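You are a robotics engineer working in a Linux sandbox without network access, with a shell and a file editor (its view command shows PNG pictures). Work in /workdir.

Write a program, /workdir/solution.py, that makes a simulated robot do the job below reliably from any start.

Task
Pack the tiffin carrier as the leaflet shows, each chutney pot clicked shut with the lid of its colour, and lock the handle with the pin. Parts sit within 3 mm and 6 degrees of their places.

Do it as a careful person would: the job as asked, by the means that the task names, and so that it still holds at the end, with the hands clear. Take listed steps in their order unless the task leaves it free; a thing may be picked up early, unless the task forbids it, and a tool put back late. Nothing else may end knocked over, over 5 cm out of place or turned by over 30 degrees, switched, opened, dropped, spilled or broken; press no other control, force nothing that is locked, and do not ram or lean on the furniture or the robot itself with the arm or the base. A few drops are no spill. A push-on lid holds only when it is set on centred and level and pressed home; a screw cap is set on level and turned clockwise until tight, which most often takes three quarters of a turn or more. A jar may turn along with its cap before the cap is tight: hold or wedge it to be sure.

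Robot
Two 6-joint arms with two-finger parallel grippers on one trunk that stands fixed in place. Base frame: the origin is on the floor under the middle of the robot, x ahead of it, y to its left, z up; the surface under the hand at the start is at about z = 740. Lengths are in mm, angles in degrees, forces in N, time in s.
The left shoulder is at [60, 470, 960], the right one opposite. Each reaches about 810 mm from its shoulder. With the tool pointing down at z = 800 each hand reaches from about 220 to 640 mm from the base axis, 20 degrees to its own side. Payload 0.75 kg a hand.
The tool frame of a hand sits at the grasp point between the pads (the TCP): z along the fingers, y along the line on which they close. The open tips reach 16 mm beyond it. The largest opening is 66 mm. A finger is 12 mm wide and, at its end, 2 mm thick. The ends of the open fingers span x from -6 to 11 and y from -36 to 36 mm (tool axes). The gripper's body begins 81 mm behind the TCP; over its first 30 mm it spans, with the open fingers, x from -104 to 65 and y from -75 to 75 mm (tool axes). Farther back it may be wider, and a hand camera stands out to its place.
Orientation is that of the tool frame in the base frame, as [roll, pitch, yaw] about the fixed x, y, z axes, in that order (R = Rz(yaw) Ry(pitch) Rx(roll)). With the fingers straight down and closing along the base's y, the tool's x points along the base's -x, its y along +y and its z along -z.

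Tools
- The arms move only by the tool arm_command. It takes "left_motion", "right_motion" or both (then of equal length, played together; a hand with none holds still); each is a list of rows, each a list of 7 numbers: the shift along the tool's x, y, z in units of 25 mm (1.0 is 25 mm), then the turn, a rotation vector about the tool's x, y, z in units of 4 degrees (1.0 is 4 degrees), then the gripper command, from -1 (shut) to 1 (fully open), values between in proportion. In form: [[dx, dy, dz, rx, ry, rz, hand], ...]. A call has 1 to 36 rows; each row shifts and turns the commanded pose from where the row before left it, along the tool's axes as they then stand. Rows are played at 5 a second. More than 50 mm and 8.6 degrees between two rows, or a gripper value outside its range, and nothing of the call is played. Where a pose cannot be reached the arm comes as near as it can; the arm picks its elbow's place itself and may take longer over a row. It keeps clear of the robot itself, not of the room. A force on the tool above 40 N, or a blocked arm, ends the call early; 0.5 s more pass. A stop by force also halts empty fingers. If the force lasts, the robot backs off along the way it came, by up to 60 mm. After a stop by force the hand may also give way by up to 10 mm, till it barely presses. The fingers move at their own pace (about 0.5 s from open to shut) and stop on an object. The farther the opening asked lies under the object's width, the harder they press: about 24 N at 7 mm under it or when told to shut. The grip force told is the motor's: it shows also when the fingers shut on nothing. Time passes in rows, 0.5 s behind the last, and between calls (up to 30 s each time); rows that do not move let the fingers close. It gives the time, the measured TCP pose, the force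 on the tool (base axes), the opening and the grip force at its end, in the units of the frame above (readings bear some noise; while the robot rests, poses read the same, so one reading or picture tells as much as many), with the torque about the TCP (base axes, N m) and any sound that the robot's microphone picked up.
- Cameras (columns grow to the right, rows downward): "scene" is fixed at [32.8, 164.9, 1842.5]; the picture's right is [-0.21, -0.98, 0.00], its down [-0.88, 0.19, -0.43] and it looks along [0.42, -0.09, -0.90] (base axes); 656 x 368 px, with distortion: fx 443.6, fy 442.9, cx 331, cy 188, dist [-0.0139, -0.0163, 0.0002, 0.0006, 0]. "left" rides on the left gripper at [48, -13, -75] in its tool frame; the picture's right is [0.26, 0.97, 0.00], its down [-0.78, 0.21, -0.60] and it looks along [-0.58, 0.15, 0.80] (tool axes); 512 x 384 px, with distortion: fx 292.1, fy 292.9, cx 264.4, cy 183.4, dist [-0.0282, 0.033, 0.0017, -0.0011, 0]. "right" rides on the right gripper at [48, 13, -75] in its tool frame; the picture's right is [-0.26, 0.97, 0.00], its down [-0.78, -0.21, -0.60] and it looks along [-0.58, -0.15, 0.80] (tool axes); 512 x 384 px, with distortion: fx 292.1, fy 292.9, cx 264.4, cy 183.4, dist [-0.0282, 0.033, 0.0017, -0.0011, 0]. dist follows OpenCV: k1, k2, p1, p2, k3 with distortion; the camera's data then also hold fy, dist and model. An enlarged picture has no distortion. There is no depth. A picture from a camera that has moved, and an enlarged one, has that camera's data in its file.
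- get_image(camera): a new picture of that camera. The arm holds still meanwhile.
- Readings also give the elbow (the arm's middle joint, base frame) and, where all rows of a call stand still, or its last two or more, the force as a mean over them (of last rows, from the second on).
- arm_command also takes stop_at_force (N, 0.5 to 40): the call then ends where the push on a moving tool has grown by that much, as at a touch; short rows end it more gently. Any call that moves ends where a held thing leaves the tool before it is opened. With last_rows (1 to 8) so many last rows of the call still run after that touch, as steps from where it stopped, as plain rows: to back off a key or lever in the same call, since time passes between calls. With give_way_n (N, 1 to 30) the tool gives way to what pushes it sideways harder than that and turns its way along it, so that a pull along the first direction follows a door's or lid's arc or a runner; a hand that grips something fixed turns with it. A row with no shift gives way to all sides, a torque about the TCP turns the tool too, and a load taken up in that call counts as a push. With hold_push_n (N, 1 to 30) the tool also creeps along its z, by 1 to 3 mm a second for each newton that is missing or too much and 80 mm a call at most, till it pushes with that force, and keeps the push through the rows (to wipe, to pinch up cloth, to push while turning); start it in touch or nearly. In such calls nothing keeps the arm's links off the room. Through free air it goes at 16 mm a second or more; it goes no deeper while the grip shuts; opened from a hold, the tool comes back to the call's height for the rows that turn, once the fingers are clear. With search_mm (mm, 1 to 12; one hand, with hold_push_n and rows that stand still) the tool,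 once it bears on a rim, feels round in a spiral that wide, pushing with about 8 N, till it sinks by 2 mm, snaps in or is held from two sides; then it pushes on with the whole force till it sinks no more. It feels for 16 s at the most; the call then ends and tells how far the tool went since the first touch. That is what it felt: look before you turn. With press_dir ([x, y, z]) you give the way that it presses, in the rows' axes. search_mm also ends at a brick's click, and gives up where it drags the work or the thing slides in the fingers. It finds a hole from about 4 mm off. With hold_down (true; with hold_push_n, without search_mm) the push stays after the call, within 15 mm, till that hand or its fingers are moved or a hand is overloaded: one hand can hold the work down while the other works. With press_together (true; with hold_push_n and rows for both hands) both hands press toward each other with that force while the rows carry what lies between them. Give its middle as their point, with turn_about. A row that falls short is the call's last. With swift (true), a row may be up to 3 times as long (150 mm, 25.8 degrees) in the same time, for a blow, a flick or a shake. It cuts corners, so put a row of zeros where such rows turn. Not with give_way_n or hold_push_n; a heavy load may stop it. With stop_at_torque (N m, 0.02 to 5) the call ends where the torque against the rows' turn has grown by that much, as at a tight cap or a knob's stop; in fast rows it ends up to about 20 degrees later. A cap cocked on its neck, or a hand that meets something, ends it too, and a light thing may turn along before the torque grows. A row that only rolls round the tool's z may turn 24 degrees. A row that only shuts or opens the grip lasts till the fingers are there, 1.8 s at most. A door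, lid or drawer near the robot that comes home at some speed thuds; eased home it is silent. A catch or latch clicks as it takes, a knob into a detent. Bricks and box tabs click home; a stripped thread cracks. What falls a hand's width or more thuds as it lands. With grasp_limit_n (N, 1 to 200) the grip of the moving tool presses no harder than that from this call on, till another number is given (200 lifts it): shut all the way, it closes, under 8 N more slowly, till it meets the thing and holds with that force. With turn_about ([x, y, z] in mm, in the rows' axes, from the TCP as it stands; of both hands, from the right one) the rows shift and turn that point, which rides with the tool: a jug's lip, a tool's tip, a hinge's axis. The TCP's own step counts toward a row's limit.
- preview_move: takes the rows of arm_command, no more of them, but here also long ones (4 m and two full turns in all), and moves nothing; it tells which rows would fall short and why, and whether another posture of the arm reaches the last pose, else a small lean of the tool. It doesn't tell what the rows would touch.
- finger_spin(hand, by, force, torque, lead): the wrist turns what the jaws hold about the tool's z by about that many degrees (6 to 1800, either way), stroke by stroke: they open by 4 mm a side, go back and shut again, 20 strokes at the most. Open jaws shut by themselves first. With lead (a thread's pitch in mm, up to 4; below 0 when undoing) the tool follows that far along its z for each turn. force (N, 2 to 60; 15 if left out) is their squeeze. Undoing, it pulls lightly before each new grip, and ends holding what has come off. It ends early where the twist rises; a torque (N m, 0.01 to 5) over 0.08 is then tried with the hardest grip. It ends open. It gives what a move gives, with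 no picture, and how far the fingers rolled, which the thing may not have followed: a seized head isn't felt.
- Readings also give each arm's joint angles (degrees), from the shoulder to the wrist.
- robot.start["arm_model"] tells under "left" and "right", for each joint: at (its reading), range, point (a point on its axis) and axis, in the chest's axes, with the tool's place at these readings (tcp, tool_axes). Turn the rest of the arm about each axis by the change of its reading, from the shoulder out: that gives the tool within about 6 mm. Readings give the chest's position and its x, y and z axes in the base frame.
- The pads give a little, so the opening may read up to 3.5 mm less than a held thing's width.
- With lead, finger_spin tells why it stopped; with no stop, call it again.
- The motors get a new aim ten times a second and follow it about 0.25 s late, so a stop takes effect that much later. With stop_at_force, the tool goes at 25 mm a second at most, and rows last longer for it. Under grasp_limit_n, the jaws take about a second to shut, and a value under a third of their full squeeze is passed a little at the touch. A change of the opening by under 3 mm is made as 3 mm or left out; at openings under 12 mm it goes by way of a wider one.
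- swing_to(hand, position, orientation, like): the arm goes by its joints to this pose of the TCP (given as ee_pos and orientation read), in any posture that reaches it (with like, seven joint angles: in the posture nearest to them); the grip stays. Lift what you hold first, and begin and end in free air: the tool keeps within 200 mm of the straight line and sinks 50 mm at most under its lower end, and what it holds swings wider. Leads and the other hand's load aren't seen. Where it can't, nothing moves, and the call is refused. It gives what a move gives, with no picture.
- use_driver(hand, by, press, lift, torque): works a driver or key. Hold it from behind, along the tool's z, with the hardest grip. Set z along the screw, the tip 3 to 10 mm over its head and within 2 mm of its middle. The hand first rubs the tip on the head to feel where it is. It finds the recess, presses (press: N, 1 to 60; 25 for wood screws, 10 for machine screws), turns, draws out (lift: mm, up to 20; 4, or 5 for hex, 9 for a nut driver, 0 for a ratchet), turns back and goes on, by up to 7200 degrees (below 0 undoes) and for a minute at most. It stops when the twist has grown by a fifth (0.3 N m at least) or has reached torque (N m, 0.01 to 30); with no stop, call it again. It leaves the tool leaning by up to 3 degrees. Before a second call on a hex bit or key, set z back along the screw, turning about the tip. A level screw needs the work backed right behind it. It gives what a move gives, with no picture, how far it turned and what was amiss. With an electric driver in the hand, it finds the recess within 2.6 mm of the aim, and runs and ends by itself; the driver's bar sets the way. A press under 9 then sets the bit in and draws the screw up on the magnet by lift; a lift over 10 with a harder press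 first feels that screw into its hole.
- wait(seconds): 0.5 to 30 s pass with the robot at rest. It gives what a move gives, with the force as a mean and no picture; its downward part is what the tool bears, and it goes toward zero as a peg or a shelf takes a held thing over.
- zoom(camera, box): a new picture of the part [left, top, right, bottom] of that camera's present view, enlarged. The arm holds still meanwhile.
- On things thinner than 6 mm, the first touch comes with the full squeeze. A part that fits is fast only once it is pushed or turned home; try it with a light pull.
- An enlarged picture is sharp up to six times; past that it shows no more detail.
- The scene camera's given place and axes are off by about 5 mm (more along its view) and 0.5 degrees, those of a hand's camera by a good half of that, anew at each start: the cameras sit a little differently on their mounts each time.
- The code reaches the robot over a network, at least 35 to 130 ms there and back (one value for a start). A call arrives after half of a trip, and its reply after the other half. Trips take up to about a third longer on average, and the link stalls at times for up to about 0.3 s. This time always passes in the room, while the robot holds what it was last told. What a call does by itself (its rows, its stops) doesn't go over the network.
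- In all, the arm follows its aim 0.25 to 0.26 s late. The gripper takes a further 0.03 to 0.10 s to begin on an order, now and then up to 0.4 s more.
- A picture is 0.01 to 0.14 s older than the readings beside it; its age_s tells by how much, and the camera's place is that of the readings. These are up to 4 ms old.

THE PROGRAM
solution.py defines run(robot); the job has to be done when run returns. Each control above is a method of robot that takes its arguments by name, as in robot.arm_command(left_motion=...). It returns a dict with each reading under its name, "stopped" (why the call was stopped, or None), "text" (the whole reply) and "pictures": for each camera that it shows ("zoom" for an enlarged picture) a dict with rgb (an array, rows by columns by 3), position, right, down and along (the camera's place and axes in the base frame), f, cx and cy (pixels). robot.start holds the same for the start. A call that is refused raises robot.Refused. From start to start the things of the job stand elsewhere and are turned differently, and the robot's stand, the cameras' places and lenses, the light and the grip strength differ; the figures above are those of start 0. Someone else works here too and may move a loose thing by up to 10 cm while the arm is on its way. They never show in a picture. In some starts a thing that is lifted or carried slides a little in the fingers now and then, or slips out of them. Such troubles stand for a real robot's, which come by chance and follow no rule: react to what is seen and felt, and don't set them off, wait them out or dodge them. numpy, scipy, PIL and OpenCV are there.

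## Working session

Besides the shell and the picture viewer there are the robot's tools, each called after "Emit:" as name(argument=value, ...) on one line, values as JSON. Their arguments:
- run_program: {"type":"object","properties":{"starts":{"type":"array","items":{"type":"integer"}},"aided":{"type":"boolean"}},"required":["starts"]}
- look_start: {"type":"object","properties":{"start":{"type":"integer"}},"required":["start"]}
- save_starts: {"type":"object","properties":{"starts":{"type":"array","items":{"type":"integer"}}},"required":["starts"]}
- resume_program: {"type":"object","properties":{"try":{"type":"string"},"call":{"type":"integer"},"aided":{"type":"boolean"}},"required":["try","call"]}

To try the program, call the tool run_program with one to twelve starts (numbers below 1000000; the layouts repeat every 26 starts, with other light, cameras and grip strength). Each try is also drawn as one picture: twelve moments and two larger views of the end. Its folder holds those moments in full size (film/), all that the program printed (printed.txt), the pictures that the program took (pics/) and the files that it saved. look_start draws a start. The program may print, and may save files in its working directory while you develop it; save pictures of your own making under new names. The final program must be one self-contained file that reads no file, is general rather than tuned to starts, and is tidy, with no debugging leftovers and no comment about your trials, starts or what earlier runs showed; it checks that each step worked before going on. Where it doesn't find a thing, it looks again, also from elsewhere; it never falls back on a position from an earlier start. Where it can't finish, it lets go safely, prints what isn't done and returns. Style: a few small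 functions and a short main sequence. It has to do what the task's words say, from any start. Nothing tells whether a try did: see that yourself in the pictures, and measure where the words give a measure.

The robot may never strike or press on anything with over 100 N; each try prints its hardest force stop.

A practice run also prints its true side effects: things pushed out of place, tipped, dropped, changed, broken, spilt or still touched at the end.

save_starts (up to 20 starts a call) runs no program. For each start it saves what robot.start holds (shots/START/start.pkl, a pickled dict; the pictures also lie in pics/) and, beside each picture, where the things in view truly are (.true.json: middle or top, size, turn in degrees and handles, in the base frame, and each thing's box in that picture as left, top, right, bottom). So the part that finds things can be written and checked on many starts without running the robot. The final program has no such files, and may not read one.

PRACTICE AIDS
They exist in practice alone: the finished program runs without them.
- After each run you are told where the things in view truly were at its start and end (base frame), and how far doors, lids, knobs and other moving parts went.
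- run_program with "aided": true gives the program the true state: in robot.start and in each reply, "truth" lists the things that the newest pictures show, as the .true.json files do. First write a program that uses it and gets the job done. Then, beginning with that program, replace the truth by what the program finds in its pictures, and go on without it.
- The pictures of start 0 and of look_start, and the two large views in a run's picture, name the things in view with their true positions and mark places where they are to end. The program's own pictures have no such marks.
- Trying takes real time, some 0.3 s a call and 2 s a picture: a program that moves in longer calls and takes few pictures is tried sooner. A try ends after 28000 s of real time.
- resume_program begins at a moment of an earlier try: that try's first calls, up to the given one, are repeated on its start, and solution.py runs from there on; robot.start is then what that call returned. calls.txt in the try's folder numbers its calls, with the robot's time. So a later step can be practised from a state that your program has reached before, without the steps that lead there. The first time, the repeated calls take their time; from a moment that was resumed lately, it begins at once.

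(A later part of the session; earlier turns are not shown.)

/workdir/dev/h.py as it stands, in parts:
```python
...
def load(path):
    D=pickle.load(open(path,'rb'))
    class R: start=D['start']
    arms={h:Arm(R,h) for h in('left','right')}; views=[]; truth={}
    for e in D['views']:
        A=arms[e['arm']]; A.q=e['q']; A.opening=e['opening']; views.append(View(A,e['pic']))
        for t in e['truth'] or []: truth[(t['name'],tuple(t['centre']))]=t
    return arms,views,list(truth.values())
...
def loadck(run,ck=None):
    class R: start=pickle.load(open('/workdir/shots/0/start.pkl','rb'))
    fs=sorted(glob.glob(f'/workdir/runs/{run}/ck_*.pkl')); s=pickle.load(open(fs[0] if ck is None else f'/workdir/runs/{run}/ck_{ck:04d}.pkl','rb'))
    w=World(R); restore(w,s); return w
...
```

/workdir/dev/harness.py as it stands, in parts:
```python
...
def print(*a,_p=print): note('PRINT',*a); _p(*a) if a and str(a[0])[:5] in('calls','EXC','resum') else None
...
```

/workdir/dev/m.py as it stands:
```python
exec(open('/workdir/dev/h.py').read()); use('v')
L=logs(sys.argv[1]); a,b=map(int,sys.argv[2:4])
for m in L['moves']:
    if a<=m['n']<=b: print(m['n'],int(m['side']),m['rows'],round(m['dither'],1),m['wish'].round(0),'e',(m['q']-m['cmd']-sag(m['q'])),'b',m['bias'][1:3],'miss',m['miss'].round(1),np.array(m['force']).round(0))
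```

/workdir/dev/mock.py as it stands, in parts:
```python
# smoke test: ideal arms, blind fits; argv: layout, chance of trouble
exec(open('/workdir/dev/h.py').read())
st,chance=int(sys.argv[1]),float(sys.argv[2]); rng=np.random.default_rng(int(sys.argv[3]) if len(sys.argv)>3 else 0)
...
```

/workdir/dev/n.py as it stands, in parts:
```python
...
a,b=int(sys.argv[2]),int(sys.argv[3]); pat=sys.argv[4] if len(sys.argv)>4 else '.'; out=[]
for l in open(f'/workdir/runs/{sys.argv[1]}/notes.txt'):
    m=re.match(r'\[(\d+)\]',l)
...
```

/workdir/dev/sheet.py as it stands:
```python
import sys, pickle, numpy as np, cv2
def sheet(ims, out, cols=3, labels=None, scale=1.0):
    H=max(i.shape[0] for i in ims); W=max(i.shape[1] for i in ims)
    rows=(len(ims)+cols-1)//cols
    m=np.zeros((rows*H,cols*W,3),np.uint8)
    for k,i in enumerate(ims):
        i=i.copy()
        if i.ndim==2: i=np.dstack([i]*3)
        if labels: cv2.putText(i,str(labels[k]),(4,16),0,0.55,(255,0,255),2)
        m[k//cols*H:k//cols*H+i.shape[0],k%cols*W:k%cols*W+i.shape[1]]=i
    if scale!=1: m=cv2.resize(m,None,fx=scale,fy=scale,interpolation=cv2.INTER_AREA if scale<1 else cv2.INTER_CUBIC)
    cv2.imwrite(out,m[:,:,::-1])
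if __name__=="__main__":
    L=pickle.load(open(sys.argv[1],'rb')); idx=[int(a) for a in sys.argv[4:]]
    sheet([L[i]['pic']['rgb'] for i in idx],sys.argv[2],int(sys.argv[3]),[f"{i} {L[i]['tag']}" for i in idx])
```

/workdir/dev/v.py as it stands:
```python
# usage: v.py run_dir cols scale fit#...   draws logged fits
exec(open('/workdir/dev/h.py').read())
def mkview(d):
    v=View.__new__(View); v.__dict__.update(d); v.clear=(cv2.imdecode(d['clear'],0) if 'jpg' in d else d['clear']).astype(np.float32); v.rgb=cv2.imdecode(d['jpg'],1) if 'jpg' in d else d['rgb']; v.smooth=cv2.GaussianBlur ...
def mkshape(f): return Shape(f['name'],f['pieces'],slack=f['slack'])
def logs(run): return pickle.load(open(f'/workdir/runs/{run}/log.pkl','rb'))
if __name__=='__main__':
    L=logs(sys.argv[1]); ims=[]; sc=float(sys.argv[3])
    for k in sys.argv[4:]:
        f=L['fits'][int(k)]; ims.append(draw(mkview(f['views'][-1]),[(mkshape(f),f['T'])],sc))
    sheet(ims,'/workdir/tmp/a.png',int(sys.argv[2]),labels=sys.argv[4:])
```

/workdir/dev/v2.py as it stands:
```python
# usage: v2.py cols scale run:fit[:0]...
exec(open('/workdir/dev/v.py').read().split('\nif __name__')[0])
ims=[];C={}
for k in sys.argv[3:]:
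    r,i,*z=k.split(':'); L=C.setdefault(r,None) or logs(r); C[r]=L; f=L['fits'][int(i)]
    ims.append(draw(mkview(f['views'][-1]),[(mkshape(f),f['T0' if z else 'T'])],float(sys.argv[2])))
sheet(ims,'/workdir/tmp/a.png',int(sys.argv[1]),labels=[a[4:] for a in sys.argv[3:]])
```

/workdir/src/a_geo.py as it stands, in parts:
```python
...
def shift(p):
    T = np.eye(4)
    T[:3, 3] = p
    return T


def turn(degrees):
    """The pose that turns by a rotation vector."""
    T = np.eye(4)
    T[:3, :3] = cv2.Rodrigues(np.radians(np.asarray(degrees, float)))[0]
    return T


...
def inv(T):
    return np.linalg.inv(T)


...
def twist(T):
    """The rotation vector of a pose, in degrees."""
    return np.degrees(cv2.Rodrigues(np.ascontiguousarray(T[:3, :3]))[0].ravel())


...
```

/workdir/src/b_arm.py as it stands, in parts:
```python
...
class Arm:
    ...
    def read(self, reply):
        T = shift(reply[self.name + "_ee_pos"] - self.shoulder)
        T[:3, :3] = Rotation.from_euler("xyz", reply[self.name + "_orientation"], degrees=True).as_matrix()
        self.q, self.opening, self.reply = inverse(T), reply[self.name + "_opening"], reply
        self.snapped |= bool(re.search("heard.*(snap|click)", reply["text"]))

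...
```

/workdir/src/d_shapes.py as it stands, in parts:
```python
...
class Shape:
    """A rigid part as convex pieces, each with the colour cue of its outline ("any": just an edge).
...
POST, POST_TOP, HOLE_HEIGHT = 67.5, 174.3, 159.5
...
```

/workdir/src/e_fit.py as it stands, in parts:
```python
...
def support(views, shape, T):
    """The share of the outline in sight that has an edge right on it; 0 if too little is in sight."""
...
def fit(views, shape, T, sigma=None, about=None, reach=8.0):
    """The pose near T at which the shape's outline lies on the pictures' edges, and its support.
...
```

```bash
cd /workdir && python3 dev/v2.py 4 0.9 026_start11:50 026_start11:348 026_start11:465 026_start11:398 026_start5:182 026_start5:183 026_start5:184 026_start5:189 026_start5:190 026_start5:191 026_start5:197 026_start5:196; python3 dev/m.py 026_start5 535 585 | cut -c1-170
```

```text
535 -1 20 1.4 [ 46.  21. 101. -45.  26.  -7.] e [ 0.07  0.02  0.19  0.28  0.15 -0.42] b [ 0.02 -0.05] miss [1.1 1.1 1.8] [-2. -2. -1.]
536 -1 20 1.4 [ 46.  21. 101. -45.  26.  -7.] e [ 0.05  0.05  0.14 -0.32  0.2   0.18] b [ 0.   -0.12] miss [-0.5  0.8  0.3] [-0.  0. -1.]
537 -1 20 1.4 [ 46.  21. 101. -45.  26.  -7.] e [ 0.01  0.05  0.03 -0.75 -0.11  0.6 ] b [-0.02 -0.13] miss [-1.5 -0.6 -1.2] [2. 3. 0.]
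538 -1 20 1.4 [ 46.  21. 101. -45.  26.  -7.] e [-0.1  -0.07  0.08  0.02 -0.11 -0.08] b [-0.03 -0.1 ] miss [-0.7  0.3 -0.9] [0. 1. 0.]
539 -1 20 1.4 [ 46.  21. 101. -45.  26.  -7.] e [ 0.01  0.01  0.18 -0.63 -0.18  0.27] b [-0.   -0.09] miss [-0.2 -0.2  0.1] [ 1.  2. -0.]
540 -1 32 1.4 [ 48.  24.  97. -44.  28.  -7.] e [-0.76  0.11  0.35  0.54  0.22 -0.41] b [-0.   -0.09] miss [-2.9  7.1  3.5] [-1. -2. -2.]
541 -1 6 0.0 [ 45.  20. 103. -46.  25.  -6.] e [ 0.09  0.2  -0.21 -0.19  0.08 -0.05] b [-0.   -0.09] miss [-0.5 -1.4 -0.1] [ 1.  1. -1.]
542 -1 12 0.0 [ 22.  10. 138.  30.  29. -97.] e [ 0.08  0.45  0.21  0.26 -0.08 -0.58] b [-0.   -0.09] miss [ 1.9 -0.2  2.4] [-1.  0. -5.]
545 -1 12 0.0 [ 46.  20. 103. -46.  26.  -6.] e [ 0.1   0.59 -0.34  0.1   0.21 -0.13] b [-0.   -0.09] miss [-0.3 -1.4  3.1] [ 2.  1. -2.]
547 -1 20 1.4 [ 46.  20. 103. -46.  26.  -6.] e [ 0.01  0.06  0.25 -0.1   0.12 -0.14] b [-0.   -0.09] miss [0.8 1.  1.7] [ 0.  0. -0.]
549 -1 20 1.4 [ 46.  21. 101. -46.  27.  -6.] e [-0.02 -0.22  0.26  0.25  0.13 -0.29] b [-0.   -0.09] miss [ 0.9  1.  -0.4] [-1.  0. -0.]
550 -1 20 1.4 [ 46.  21. 101. -46.  27.  -6.] e [-0.05 -0.1   0.17  0.45  0.09 -0.53] b [ 0.11 -0.18] miss [0.3 0.2 0.5] [-1. -0. -0.]
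551 -1 20 1.4 [ 46.  21. 101. -46.  27.  -6.] e [-0.05  0.    0.01  0.6   0.02 -0.85] b [ 0.1  -0.17] miss [-0.2 -0.7  0.3] [ 0.  2. -1.]
552 -1 20 1.4 [ 46.  21. 101. -46.  27.  -6.] e [ 0.08  0.19 -0.07  0.33  0.12 -0.38] b [ 0.07 -0.12] miss [ 0.2 -1.2  1.3] [2. 2. 0.]
553 -1 20 1.4 [ 46.  21. 101. -46.  27.  -6.] e [-0.    0.14  0.2   0.26  0.16 -0.38] b [-0.01 -0.06] miss [0.5 0.9 2. ] [ 1.  0. -1.]
554 -1 20 1.4 [ 46.  21. 101. -46.  27.  -6.] e [ 0.13  0.14  0.24  0.06  0.05 -0.05] b [-0.04 -0.1 ] miss [ 1.1 -0.4  1.6] [ 0. -1. -1.]
555 -1 20 1.4 [ 46.  21. 101. -46.  27.  -6.] e [ 0.08  0.23  0.08 -0.38 -0.01  0.2 ] b [-0.06 -0.13] miss [-0.5 -0.6  0.6] [ 0.  0. -2.]
556 -1 32 1.4 [ 48.  24.  97. -44.  29.  -6.] e [ 0.1   0.22  0.13 -0.54  0.02  0.58] b [-0.06 -0.13] miss [-0.5 -0.3  0.6] [ 2.  2. -0.]
557 -1 23 1.4 [ 49.  25.  95. -44.  30.  -7.] e [-0.03  0.18 -0.18  0.47  0.1  -0.67] b [-0.06 -0.13] miss [-1.  -0.7 -0.6] [ 1.  2. -2.]
559 -1 41 1.4 [ 56.  42.  64. -36.  44. -13.] e [ 0.13  0.24  0.03  0.18 -0.22 -0.35] b [-0.06 -0.13] miss [ 0.4 -1.8  0.9] [ 2.  3. -1.]
560 -1 20 1.4 [ 56.  42.  64. -36.  44. -13.] e [ 0.2   0.33  0.01 -0.32  0.11  0.39] b [-0.06 -0.13] miss [ 0.2 -0.9  1.4] [-3. -4. -1.]
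561 -1 20 1.4 [ 56.  42.  64. -36.  44. -13.] e [ 0.16  0.36 -0.02  0.1  -0.07 -0.1 ] b [-0.19 -0.07] miss [ 0.4 -1.1  1.2] [ 2.  2. -2.]
562 -1 20 1.4 [ 56.  42.  64. -36.  44. -13.] e [ 0.06  0.11  0.25 -0.03 -0.01 -0.14] b [-0.26 -0.03] miss [-0.3  1.1 -0.3] [-2. -1. -1.]
563 -1 20 1.4 [ 56.  42.  64. -36.  44. -13.] e [ 0.02 -0.06  0.14  0.36  0.29 -1.  ] b [-0.21 -0.11] miss [ 0.   1.2 -1.9] [-1. -1. -2.]
564 -1 20 1.4 [ 56.  42.  64. -36.  44. -13.] e [ 0.16  0.1  -0.06  0.36  0.25 -0.57] b [-0.13 -0.12] miss [ 0.7 -0.8 -1. ] [ 2.  3. -0.]
565 -1 20 1.4 [ 56.  42.  64. -36.  44. -13.] e [ 0.03  0.07  0.01  0.28  0.09 -0.47] b [-0.12 -0.07] miss [-0.6  0.1 -0.9] [-0.  0. -0.]
566 -1 20 1.4 [ 56.  42.  64. -36.  44. -13.] e [ 0.01  0.06  0.06  0.35  0.1  -0.43] b [-0.11 -0.06] miss [-0.4  0.4 -0.3] [4. 6. 0.]
567 -1 30 1.4 [ 56.  46.  58. -35.  47. -15.] e [-0.41 -0.05 -0.02 -0.05  0.39 -0.92] b [-0.11 -0.06] miss [-4.9  4.5 -2.4] [ 2.  2. -0.]
568 -1 21 1.4 [ 56.  42.  65. -36.  43. -12.] e [-0.34  0.36 -0.14  0.19  0.29 -0.19] b [-0.11 -0.06] miss [-3.9  3.3  1.6] [ 4.  5. -0.]
569 -1 20 1.4 [ 56.  42.  65. -36.  43. -12.] e [-0.58  0.42 -0.17  0.38  0.4  -0.38] b [-0.24  0.04] miss [-3.6  3.6  1.6] [-0. -2. -2.]
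570 -1 20 1.4 [ 56.  42.  65. -36.  43. -12.] e [-0.78  0.09  0.42  0.09 -0.02 -0.38] b [-0.31  0.09] miss [-3.3  4.2  0.4] [-1. -5. -3.]
571 -1 20 1.4 [ 56.  42.  65. -36.  43. -12.] e [-0.76  0.18  0.52 -0.45 -0.23  0.47] b [-0.24 -0.08] miss [-2.8  2.7  0.9] [6. 7. 0.]
572 -1 20 1.4 [ 56.  42.  65. -36.  43. -12.] e [-0.65  0.19 -0.2   0.49  0.36 -0.99] b [-0.22 -0.21] miss [-0.9 -0.  -2.1] [ 0. -2. -2.]
573 -1 20 1.4 [ 56.  42.  65. -36.  43. -12.] e [-0.68  0.11  0.24  0.21 -0.12 -0.54] b [-0.21 -0.1 ] miss [-0.6  0.3 -0.4] [ 1. -1. -1.]
574 -1 30 1.4 [ 56.  45.  59. -35.  46. -13.] e [-0.87 -0.52  0.76  0.18  0.11 -1.03] b [-0.21 -0.1 ] miss [-1.5  3.7 -3.9] [ -5. -10.  -0.]
575 -1 21 1.4 [ 56.  43.  63. -36.  46. -14.] e [-0.6   0.02  0.64 -0.02 -0.15  0.  ] b [-0.21 -0.1 ] miss [0.4 1.1 0.9] [ 3.  3. -2.]
576 -1 20 1.4 [ 56.  43.  63. -36.  46. -14.] e [-0.56  0.2   0.37  0.13 -0.36 -0.44] b [-0.12 -0.37] miss [ 0.2 -1.3  0.6] [ 1. -0. -2.]
577 -1 20 1.4 [ 56.  43.  63. -36.  46. -14.] e [-0.49  0.21 -0.09  0.44  0.37 -0.88] b [-0.15 -0.37] miss [ 0.6 -0.7 -1.4] [ 2.  3. -1.]
578 -1 20 1.4 [ 56.  43.  63. -36.  46. -14.] e [-0.42  0.02  0.22  0.27 -0.05 -0.56] b [-0.17 -0.22] miss [ 1.1 -1.3 -1.6] [ 2.  3. -0.]
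579 -1 20 1.4 [ 56.  43.  63. -36.  46. -14.] e [-0.4   0.07  0.12  0.27 -0.21 -0.73] b [-0.13 -0.22] miss [ 0.7 -2.  -1.5] [ 2.  4. -0.]
580 -1 20 1.4 [ 56.  43.  63. -36.  46. -14.] e [-0.31  0.    0.07  0.28  0.21 -0.96] b [-0.11 -0.19] miss [ 1.3 -0.9 -1.7] [-2. -5. -3.]
581 -1 20 1.4 [ 56.  43.  63. -36.  46. -14.] e [-0.26  0.09  0.28  0.03 -0.34 -0.33] b [-0.09 -0.17] miss [ 1.2 -2.   0. ] [ 2.  1. -1.]
582 -1 20 1.4 [ 56.  43.  63. -36.  46. -14.] e [-0.25  0.15  0.06  0.32 -0.08 -0.72] b [-0.09 -0.19] miss [ 1.3 -1.7 -0.1] [ 2.  2. -0.]
583 -1 30 1.4 [ 57.  46.  56. -34.  49. -16.] e [-0.7  -0.27  0.08 -0.04  0.01 -1.39] b [-0.1  -0.17] miss [-3.6  2.3 -5.1] [ 1. -0.  1.]
584 -1 22 1.4 [ 57.  48.  54. -34.  50. -16.] e [-0.83 -0.37 -0.25  0.3   0.83 -1.78] b [-0.1  -0.17] miss [-4.3  4.6 -7. ] [ -8. -14.  -0.]
```

View /workdir/tmp/a.png

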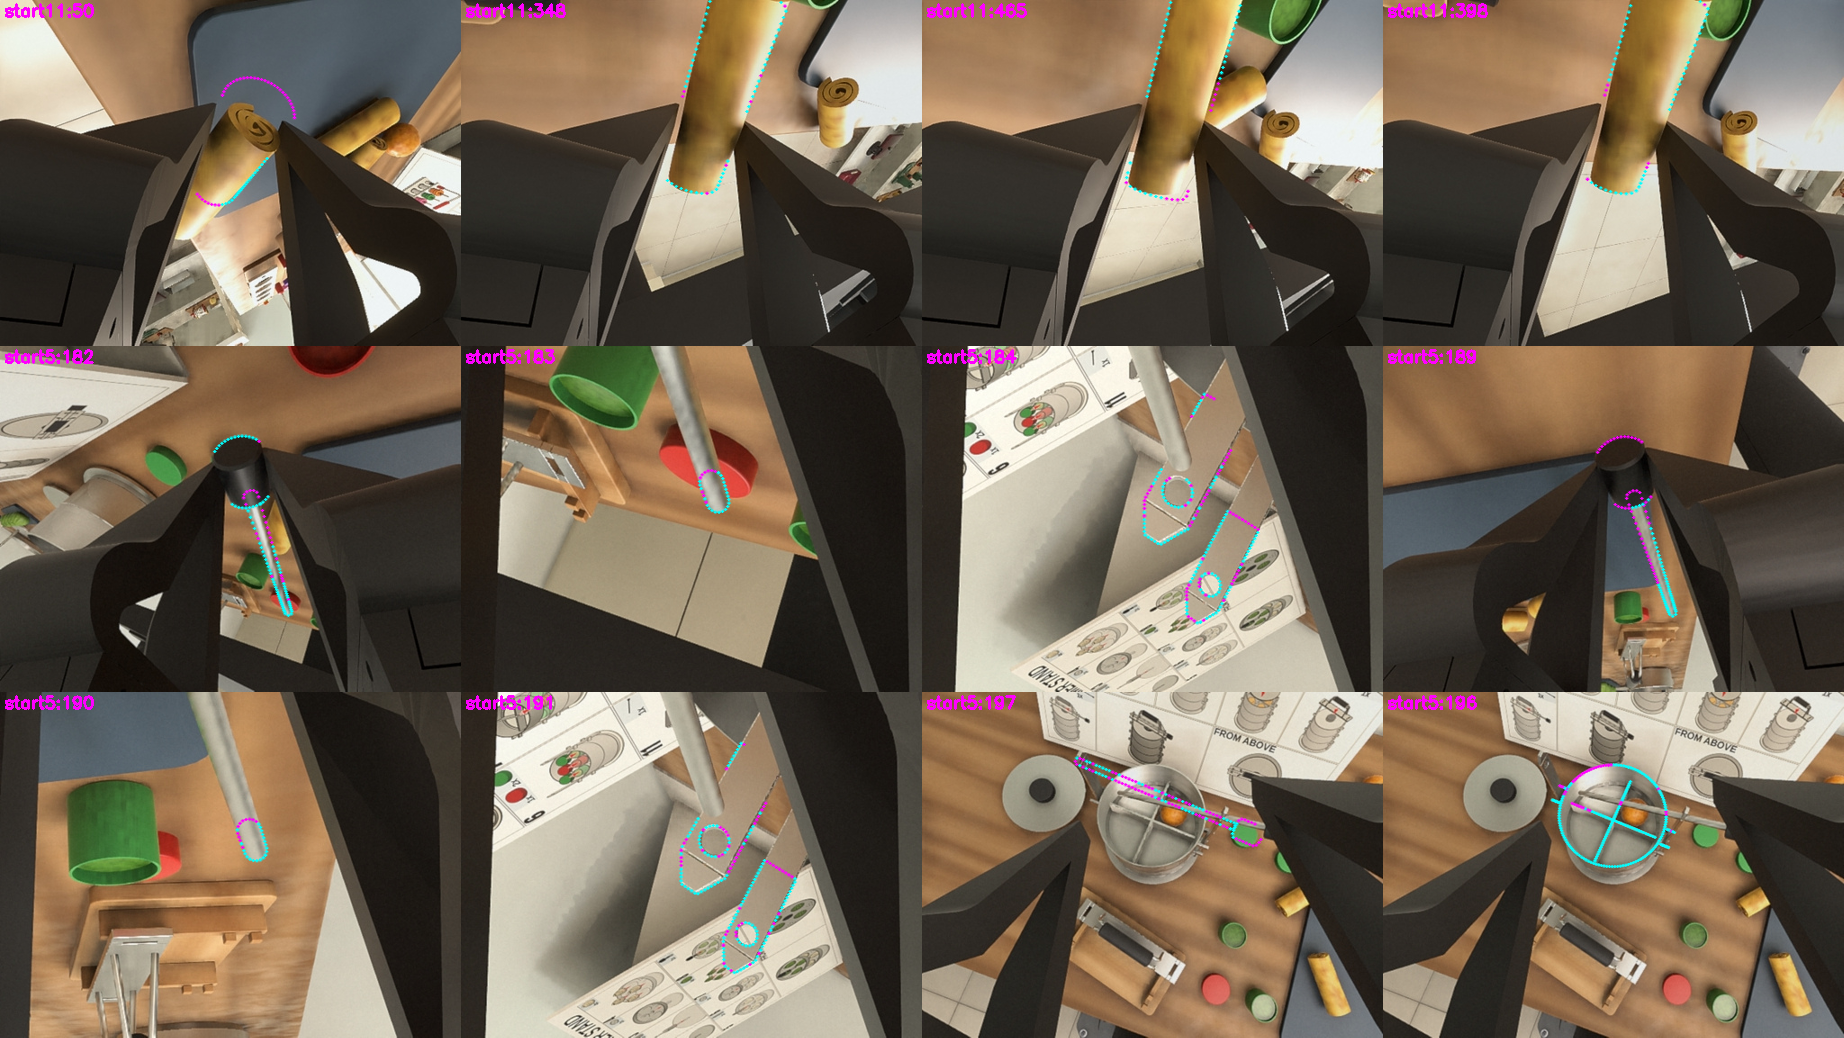

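```bash
cd /workdir && grep -h "push_pin" runs/025_start*/notes.txt | sed -E 's/ +/ /g' | cut -c1-80; cat > dev/t64.py <<'E'
exec(open('/workdir/dev/h.py').read())
rows=[]
for d in sorted(glob.glob('/workdir/runs/02[2-9]_start*')):
    if not os.path.exists(d+'/notes.txt'): continue
    N=open(d+'/notes.txt').read().split('\n')
    for f in sorted(glob.glob(d+'/ck_*.pkl')):
        s=pickle.load(open(f,'rb'))
        if s['tag']!='holding cheela roll': continue
        a=[a for a in s['arms'] if a['load'] is not None][0]; G=a['plan']['grip']['pose']; H=a['hold']
        j=[l for l in N if re.match(r'\[(\d+)\]\s+jaws 0.00',l) and 0<=s['call']-int(l[1:l.index(']')])<8][-1].split()
        tilt=np.degrees(np.arcsin(G[2,1])); along=(G@[2,0,13.5,1])[0]; ax=(G@H)[:3,0]
        rows.append((abs(round(tilt)),abs(round(along)),round(a['plan']['grip']['drop']),float(j[4]),float(j[6]),round(np.degrees(np.arcsin(ax[2])),1),round(np.degrees(np.arcsin(ax[1])),1),d[-11:]))
import collections
g=collections.defaultdict(list)
for r in rows: g[r[0],r[1]].append(r)
for k in sorted(g): print(k,len(g[k]),'open',np.round([r[3] for r in g[k]],0).astype(int)[:14],'pitch',np.round([r[5] for r in g[k]]).astype(int)[:14])
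E
python3 dev/t64.py
```

```text
[999] push_pin True calls 6 miss [-0.1 0.5 -0.8] tip [-0.3 0.5 -1.1]
[1006] push_pin True calls 4 miss [ 0.6 0.3 -0.5] tip [ 0.2 0.4 -0.4]
[981] push_pin False calls 5 miss [12. 13.5 -0.6] tip [ 7.1 13.9 0.6]
[994] push_pin True calls 3 miss [-0.2 0.2 1.4] tip [-0.5 0.2 1. ]
[1000] push_pin True calls 3 miss [ 0.3 0. -0.8] tip [ 0.2 0.1 -0.5]
[1119] push_pin True calls 9 miss [-0.7 0.4 -1.3] tip [-0.7 0.4 -1.5]
[1131] push_pin True calls 9 miss [ 1.3 0.2 -0.4] tip [1.8 0.2 0.2]
[1097] push_pin True calls 7 miss [ 0.1 -0.7 0.2] tip [ 0.4 -0.7 0.2]
[1106] push_pin True calls 6 miss [-0.1 -0.1 -0.9] tip [ 0.5 -0.1 -1. ]
[1447] push_pin True calls 6 miss [-0.3 0.7 -0.2] tip [-0.5 0.7 0. ]
[1455] push_pin True calls 5 miss [ 0.2 -0.4 0.8] tip [-0.1 -0.4 0.6]
[1328] push_pin False calls 6 miss [-7.5 14.1 2. ] tip [-8.9 14.2 5. ]
[1340] push_pin False calls 3 miss [-4.9 7.8 0.3] tip [-5.8 7.9 1.6]
[1352] push_pin True calls 3 miss [-0. -0.3 -0.9] tip [-0.1 -0.3 -1.2]
[1361] push_pin True calls 6 miss [ 0.7 0.6 -1.3] tip [ 0.9 0.6 -0.9]
[1098] push_pin True calls 7 miss [-1.6 -0.7 -3. ] tip [-1.2 -0.8 -3.2]
[1110] push_pin True calls 9 miss [-4.9 2.6 -3.3] tip [-6.5 2.8 -3.7]
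(0, 0) 12 open [23 21 22 24 21 22 21 21 23 21 22 22] pitch [ 1  1  1  3  0 -1  1  1  1  0  0  1]
(0, 1) 1 open [24] pitch [0]
(0, 4) 19 open [23 21 22 22 22 25 22 22 24 23 22 25 24 22] pitch [ 2  2  0  1  2  3  2 -1  3  3  2  2  2  2]
(0, 10) 2 open [22 22] pitch [0 0]
(0, 12) 4 open [22 24 23 23] pitch [1 0 3 1]
(8, 0) 9 open [24 23 22 22 22 21 21 21 23] pitch [ 2  0  0  1  0 -1  0  0  0]
(8, 1) 3 open [22 21 22] pitch [ 0 -1  0]
(8, 9) 3 open [21 22 22] pitch [-2 -3  0]
(8, 10) 1 open [23] pitch [2]
(8, 19) 1 open [22] pitch [2]
(8, 20) 2 open [23 23] pitch [3 1]
(16, 0) 3 open [21 21 21] pitch [ 0 -2  0]
(16, 1) 3 open [22 21 22] pitch [-1  0 -2]
(16, 9) 1 open [22] pitch [-1]
(16, 10) 1 open [21] pitch [-1]
(18, 4) 15 open [23 22 21 21 23 21 21 21 20 21 21 22 20 22] pitch [ 0  0  1 -1 -1  0 -2  0 -1  0  0  0  0 -1]
(24, 0) 3 open [23 23 23] pitch [2 1 0]
(30, 4) 1 open [23] pitch [8]
(30, 12) 6 open [22 22 22 21 25 25] pitch [ 2  0  0 -8 10 23]
(30, 20) 2 open [21 23] pitch [0 4]
(36, 4) 3 open [22 22 23] pitch [1 2 2]
(36, 12) 1 open [24] pitch [1]
```

```bash
cd /workdir && for r in "172 177" "195 199" "252 256" "385 388" "444 447" "483 486"; do python3 dev/m.py 026_start5 $r | sed -E 's/\[[^]]*\] e \[[^]]*\] b \[[^]]*\]//' | tr '\n' ';'; echo; done
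```

```text
172 1 20 1.4  miss [-1.1  0.7 -4.3] [ 6. -4. -0.];173 1 20 1.4  miss [-0.2  1.2 -1.4] [ 5. -4. -1.];174 1 20 1.4  miss [1.8 0.2 3.9] [ 4. -2. -3.];175 1 20 1.4  miss [-0.4 -0.   0.7] [-3.  2. -2.];176 1 24 1.4  miss [-2.   1.3 -4.2] [ 7. -5.  0.];177 1 21 1.4  miss [-1.7  0.4 -2.4] [12. -8. -1.];
195 1 20 1.4  miss [1.5 1.3 3.5] [ 2. -1. -2.];196 1 20 1.4  miss [ 0.5 -0.3  1.8] [-4.  2. -2.];197 1 20 1.4  miss [-0.6 -0.2 -2.1] [11. -7. -1.];198 1 24 1.4  miss [-1.9  0.6 -8.5] [-13.  10.   1.];199 1 22 1.4  miss [-2.4 -0.4 -6. ] [-10.   9.   1.];
252 1 20 1.4  miss [-0.6  1.8 -0.3] [ 3. -2. -1.];253 1 20 1.4  miss [ 1.6 -2.8  3.7] [-2.  2. -0.];254 1 20 1.4  miss [-0.8  0.9 -0.3] [ 1. -0.  2.];255 1 24 1.4  miss [-1.9  1.2 -2.2] [-1.  0.  0.];256 1 25 1.4  miss [-0.3  1.4 -1.9] [-2.  2.  0.];
385 1 20 1.4  miss [-0.4  0.1  0.1] [ 7. -6.  0.];386 1 24 1.4  miss [-1.1 -0.3 -1.8] [10. -8.  2.];387 1 28 1.4  miss [-1.  -2.3 -1.8] [ 5. -3.  1.];388 1 25 1.4  miss [ 0.2 -1.5  1.6] [ 1. -1. -1.];
444 1 20 1.4  miss [-0.7 -0.4 -0.9] [ 9. -8.  0.];445 1 24 1.4  miss [ 0.7 -0.1 -1.6] [-2.  2. -2.];446 1 32 1.4  miss [ 0.9 -1.2 -1.8] [-6.  4. -1.];447 1 25 1.4  miss [1.3 0.8 0.5] [ 4. -4.  0.];
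483 1 24 1.4  miss [-0.6  0.8 -4.2] [-9.  8.  0.];485 1 38 1.4  miss [-0.3  0.4 -4.2] [-8.  7. -1.];486 1 25 1.4  miss [-0.8  0.1  1.6] [ 8. -7. -2.];
```

```bash
cd /workdir && cat > dev/t65.py <<'E'
exec(open('/workdir/dev/v.py').read().split('\nif __name__')[0])
for r in [f'025_start{s}' for s in (1,3,4,5,10,11,12)]+['026_start5']:
    o=[]
    for f in logs(r)['fits']:
        if f['name'] in('pin','handle','tiffin lid') and f['about'] is None and f['sigma'][3]==3 and len(f['views'])==1:
            v=[mkview(x) for x in f['views']]; k=[p for p in f['pieces'] if p[1]=='black']
            o.append(f"{f['name'][:3]} {f['share']:.2f}/{support(v,Shape('k',k,slack=.4),f['T']):.2f}")
            if f['name']=='pin':
                P=f['T0']; t=time.time()
                T,sh=max((fit(v,mkshape(f),P@shift(-POST*X)@turn(Z*yaw)@shift((POST-out)*X),f['sigma'],reach=7.) for out in range(0,61,12) for yaw in (0,-4,4,-8,8)),key=lambda p:p[1])
                d=inv(P)@T; o.append(f"-> {sh:.2f}/{support(v,Shape('k',k,slack=.4),T):.2f} {d[:3,3].round(1)} {twist(d).round(1)}")
    print(r,' '.join(o))
E
python3 dev/t65.py
```

```text
025_start1 tif 0.90/1.00 han 0.82/0.88 pin 0.86/1.00 -> 0.86/1.00 [ 1.9 -0.5 -1. ] [ 0.1 -0.5  0.3]
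025_start3 tif 0.95/1.00 tif 0.96/1.00 han 0.81/0.86 pin 0.78/1.00 -> 0.77/1.00 [ 1.8 -0.6 -0.7] [ 0.  -0.8  0. ]
025_start4 tif 0.93/1.00 tif 0.93/1.00 han 0.92/0.86 pin 0.90/0.00 -> 0.92/0.00 [ 1.8 -0.8 -1.1] [ 0.1 -0.6  0.3]
025_start5 tif 0.85/1.00 tif 0.92/1.00 han 0.90/0.82 pin 0.30/0.00 -> 0.46/0.00 [-37.    4.8  -0.2] [-0.   0.3  7.9]
025_start10 tif 0.96/0.89 han 0.89/0.88 pin 0.66/0.95 -> 0.72/0.00 [-59.7   2.1  -0.1] [-0.   0.1  3.7]
025_start11 tif 0.94/1.00 tif 0.95/1.00 han 0.79/0.91 pin 0.26/0.69 -> 0.53/0.96 [ 5.8 12.3 -0.5] [-0.1  0.9  8. ]
025_start12 tif 0.92/1.00 han 0.78/1.00 pin 0.75/1.00 -> 0.74/1.00 [ 1.1  0.2 -1.1] [-0.  -0.8 -0.5]
026_start5 pin 0.46/0.25 -> 0.83/0.00 [-61.   -0.3  -0.4] [-0.1  0.8  8.7]
```

```bash
cd /workdir && wc -l src/*.py && cat src/j_job.py
```

```text
  105 src/a_geo.py
  190 src/b_arm.py
  107 src/c_view.py
  139 src/d_shapes.py
  156 src/e_fit.py
  151 src/f_world.py
  297 src/g_plan.py
  198 src/h_look.py
  248 src/i_hand.py
  171 src/j_job.py
 1762 total


# ---------------------------------------------------------------- the job

def leaflet(world):
    """The leaflet's steps in their order: which kind of part goes where."""
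    carrier, ribbed, wells, quartered = world.things[:4]
    yield TINS[0], Target(shift(Z * SEAT), carrier)
    for y in (LANE, -LANE, 0):
        yield ROLL, Target(shift([0, y, TIN_FLOOR + ROLL.rest]), ribbed, carrier)
    yield TINS[1], Target(shift(Z * PITCH), ribbed, carrier)
    for colour, x in (("green", -WELL), ("green", WELL), ("red", 0)):
        yield POTS[colour], Target(shift([x, 0, TIN_FLOOR]), wells)
    for colour in ("green", "red"):
        for pot in world.of(POTS[colour]):
            yield CAPS[colour], Target(shift(Z * CAP_HEIGHT), pot)
    yield TINS[2], Target(shift(Z * PITCH), wells, carrier)
    for x, y in itertools.product((-QUARTER, QUARTER), repeat=2):
        yield LADDOO, Target(shift([x, y, TIN_FLOOR + LADDOO.rest]), quartered, carrier)
    yield LID, Target(shift(Z * PITCH), quartered, carrier)
    yield HANDLE, Target(shift(Z * HANDLE_HEIGHT), carrier)
    yield PIN, Target(shift(Z * HOLE_HEIGHT), carrier)


def misfit(thing, target, across=None, turned=4.5):
    """How far a thing is from its place: 1 is as far as is let pass."""
    shape, worst = thing.shape, 0.0
    across = across or (1.9 if shape in TINS else 2.4)
    for off in (inv(pose) @ thing.pose for pose in target.poses()):
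        tilt, yaw = np.degrees(np.arccos(np.clip([off[2, 2], abs(off[0, 0])], -1, 1)))
        worst = max(worst, np.hypot(*off[:2, 3]) / across, abs(off[2, 3]) / 3.5,
                    tilt / 4.5 * (shape not in (ROLL, LADDOO, PIN)), yaw / turned * bool(shape.period))
    return worst


def seated(world, thing, target):
    """Whether a part is in its place, a pot's lid with a click; each correction widens what is let pass."""
    if thing.shape in CAPS.values():
        return world.packer.snapped and misfit(thing, target) < 2
    return misfit(thing, target) < 1 + 0.12 * thing.corrections


def inspect(world, arm, thing, target):
    """Measures how a part sits in the carrier; raises Trouble if it is not about in its place."""
    shape, carrier = thing.shape, world.carrier
    view = look_at(world, arm, carry(target.pose(), shape.middle), 240)
    if thing is not world.top():
        sight_stack(world, view, 3.0)
    views, look, yaw = [into_tin(world, view) if shape.small else view], against_steel(shape), 3 * bool(shape.period)
    pose, share = fit(views, look, target.pose(), [4, 4, 3, 3, 3, yaw], reach=7.0)
    if not convincing(shape, share):
        raise Trouble(f"the {thing.name} is not to be seen in its place")
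    if pose[2, 2] > np.cos(np.radians(4)):
        pose = fit(views, look, upright(pose[:3, 3], yaw_of(pose)), [3, 3, 2, 0, 0, yaw], reach=4.0)[0]
    thing.pose = pose
    if thing is world.top() and misfit(thing, target, 9) < 1.5:
        world.move_stack(carrier, shift((pose - target.pose())[:3, 3] * [1, 1, 0]) @ carrier.pose)
        sight_posts(world, view, POSTS, [0.3, 1.5, 0, 0, 0, 0.7])
        thing.pose, side = pose, carrier.pose[:3, 1] * np.sign(carrier.pose[:3, 1] @ (arm.shoulder - carrier.pose[:3, 3]))
        view = look_at(world, arm, carrier.pose[:3, 3] + Z * 110, 330, Z + 0.8 * side, 120)
        sight_stack(world, view, 2.0)
        pose = thing.pose
        sight_posts(world, view, POSTS, [1.5, 0.2, 0.2, 0, 0, 0.2])
        thing.pose = pose


def move(world, thing, target):
    """Makes the next move of a thing: into its place, or to a spot where it can be taken better. Gives the arm."""
    thing.corrections += inside(world, thing.pose)
    goal, slight = target.pose(), misfit(thing, target, 9, 10) < 1 and thing.shape not in (*POTS.values(), *CAPS.values())
    if slight and thing.shape in (ROLL, LADDOO):
        coax(world, world.packer, thing, target)
        return world.packer
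    if slight:
        thing.pose = shift((thing.pose - goal)[:3, 3] * [1, 1, 0]) @ goal
    plan = plan_for(world, thing, goal)
    arm = plan.arm
    park(world, world.helper if arm is world.packer else world.packer)
    if thing.shape is PIN:
        sight_stack(world, look_at(world, arm, carry(world.top().pose, LID.middle), 240), 3.0)
    if slight:
        slide(world, plan, thing, target)
        return arm
    take(world, plan, thing)
    if plan.target is goal:
        (insert_pin if thing.shape is PIN else put)(world, arm, target)
        thing.pose = target.pose()
    else:
        lay_down(world, arm, plan.target)
        arm.set_jaws(WIDEST)
        sight(arm.look(), thing)
    return arm


def finish(world, arm, thing, target):
    """Checks a part that lies in the carrier, and clicks it shut if it is a pot's lid."""
    inspect(world, arm, thing, target)
    if thing.shape in CAPS.values() and not arm.snapped and misfit(thing, target) < 2:
        click_shut(world, arm, thing)
        inspect(world, arm, thing, target)
    if seated(world, thing, target):
        thing.pose, thing.packed = upright([*thing.pose[:2, 3], target.pose()[2, 3]], yaw_of(thing.pose)), True


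def empty_hand(world, arm):
    """Draws the hand out, and lays what it holds back where it came from, or else on a free spot."""
    for attempt in range(5):
        try:
            if arm.load and not arm.holding():
                arm.load.pose, arm.load = arm.tool() @ arm.hold, None
            withdraw(arm)
            if arm.load:
                spots = free_spots(world, arm.load, arm, attempt) if attempt > 1 else []
                lay_down(world, arm, [arm.load.home, *spots][-1], look=attempt % 2 == 0)
            return
        except Trouble as why:
            print(why)


def next_part(world, shape):
    """The loose part of this kind to go on with: one that is in the carrier, else the easiest to get."""
    return min((thing for thing in world.of(shape) if not thing.packed), key=lambda thing: (
        np.inf if thing.pose is None else -1 if inside(world, thing.pose)
        else 300 * thing.troubles + np.linalg.norm(thing.pose[:3, 3] - world.packer.shoulder)))


def pack(world, shape, target):
    """Brings one part of this kind into its place; after trouble it looks again and tries anew."""
    world.packer.snapped, lost = False, None
    for _ in range(20):
        arm, thing = world.packer, lost or next_part(world, shape)
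        try:
            if lost or thing.pose is None:
                find_again(world, thing)
                if thing.pose is None or shape.small or not inside(world, thing.pose):
                    find_carrier(world)
                lost, thing = None, next_part(world, shape)
            if thing.pose is None:
                raise Trouble(f"the {thing.name} is not in sight")
            if not seated(world, thing, target):
                arm = move(world, thing, target)
            if inside(world, thing.pose):
                park(world, world.helper if arm is world.packer else world.packer)
                finish(world, arm, thing, target)
            if thing.packed:
                return
        except Trouble as why:
            print(why)
            lost, thing.troubles = thing, thing.troubles + 1
            for arm in world.arms:
                empty_hand(world, arm)
            if thing.troubles > 7 or any(arm.load for arm in world.arms):
                break
    raise Trouble(f"the {shape.name} could not be packed")


def run(robot):
    world = World(robot)
    try:
        survey(world)
        for shape, target in leaflet(world):
            pack(world, shape, target)
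    except Trouble as why:
        print(f"Stopped: {why}. Not packed:", ", ".join(thing.name for thing in world.things if not thing.packed))
    else:
        print("The carrier is packed and its handle is locked.")
    for arm in world.arms:
        try:
            park(world, arm)
        except Trouble as why:
            print(why)
```

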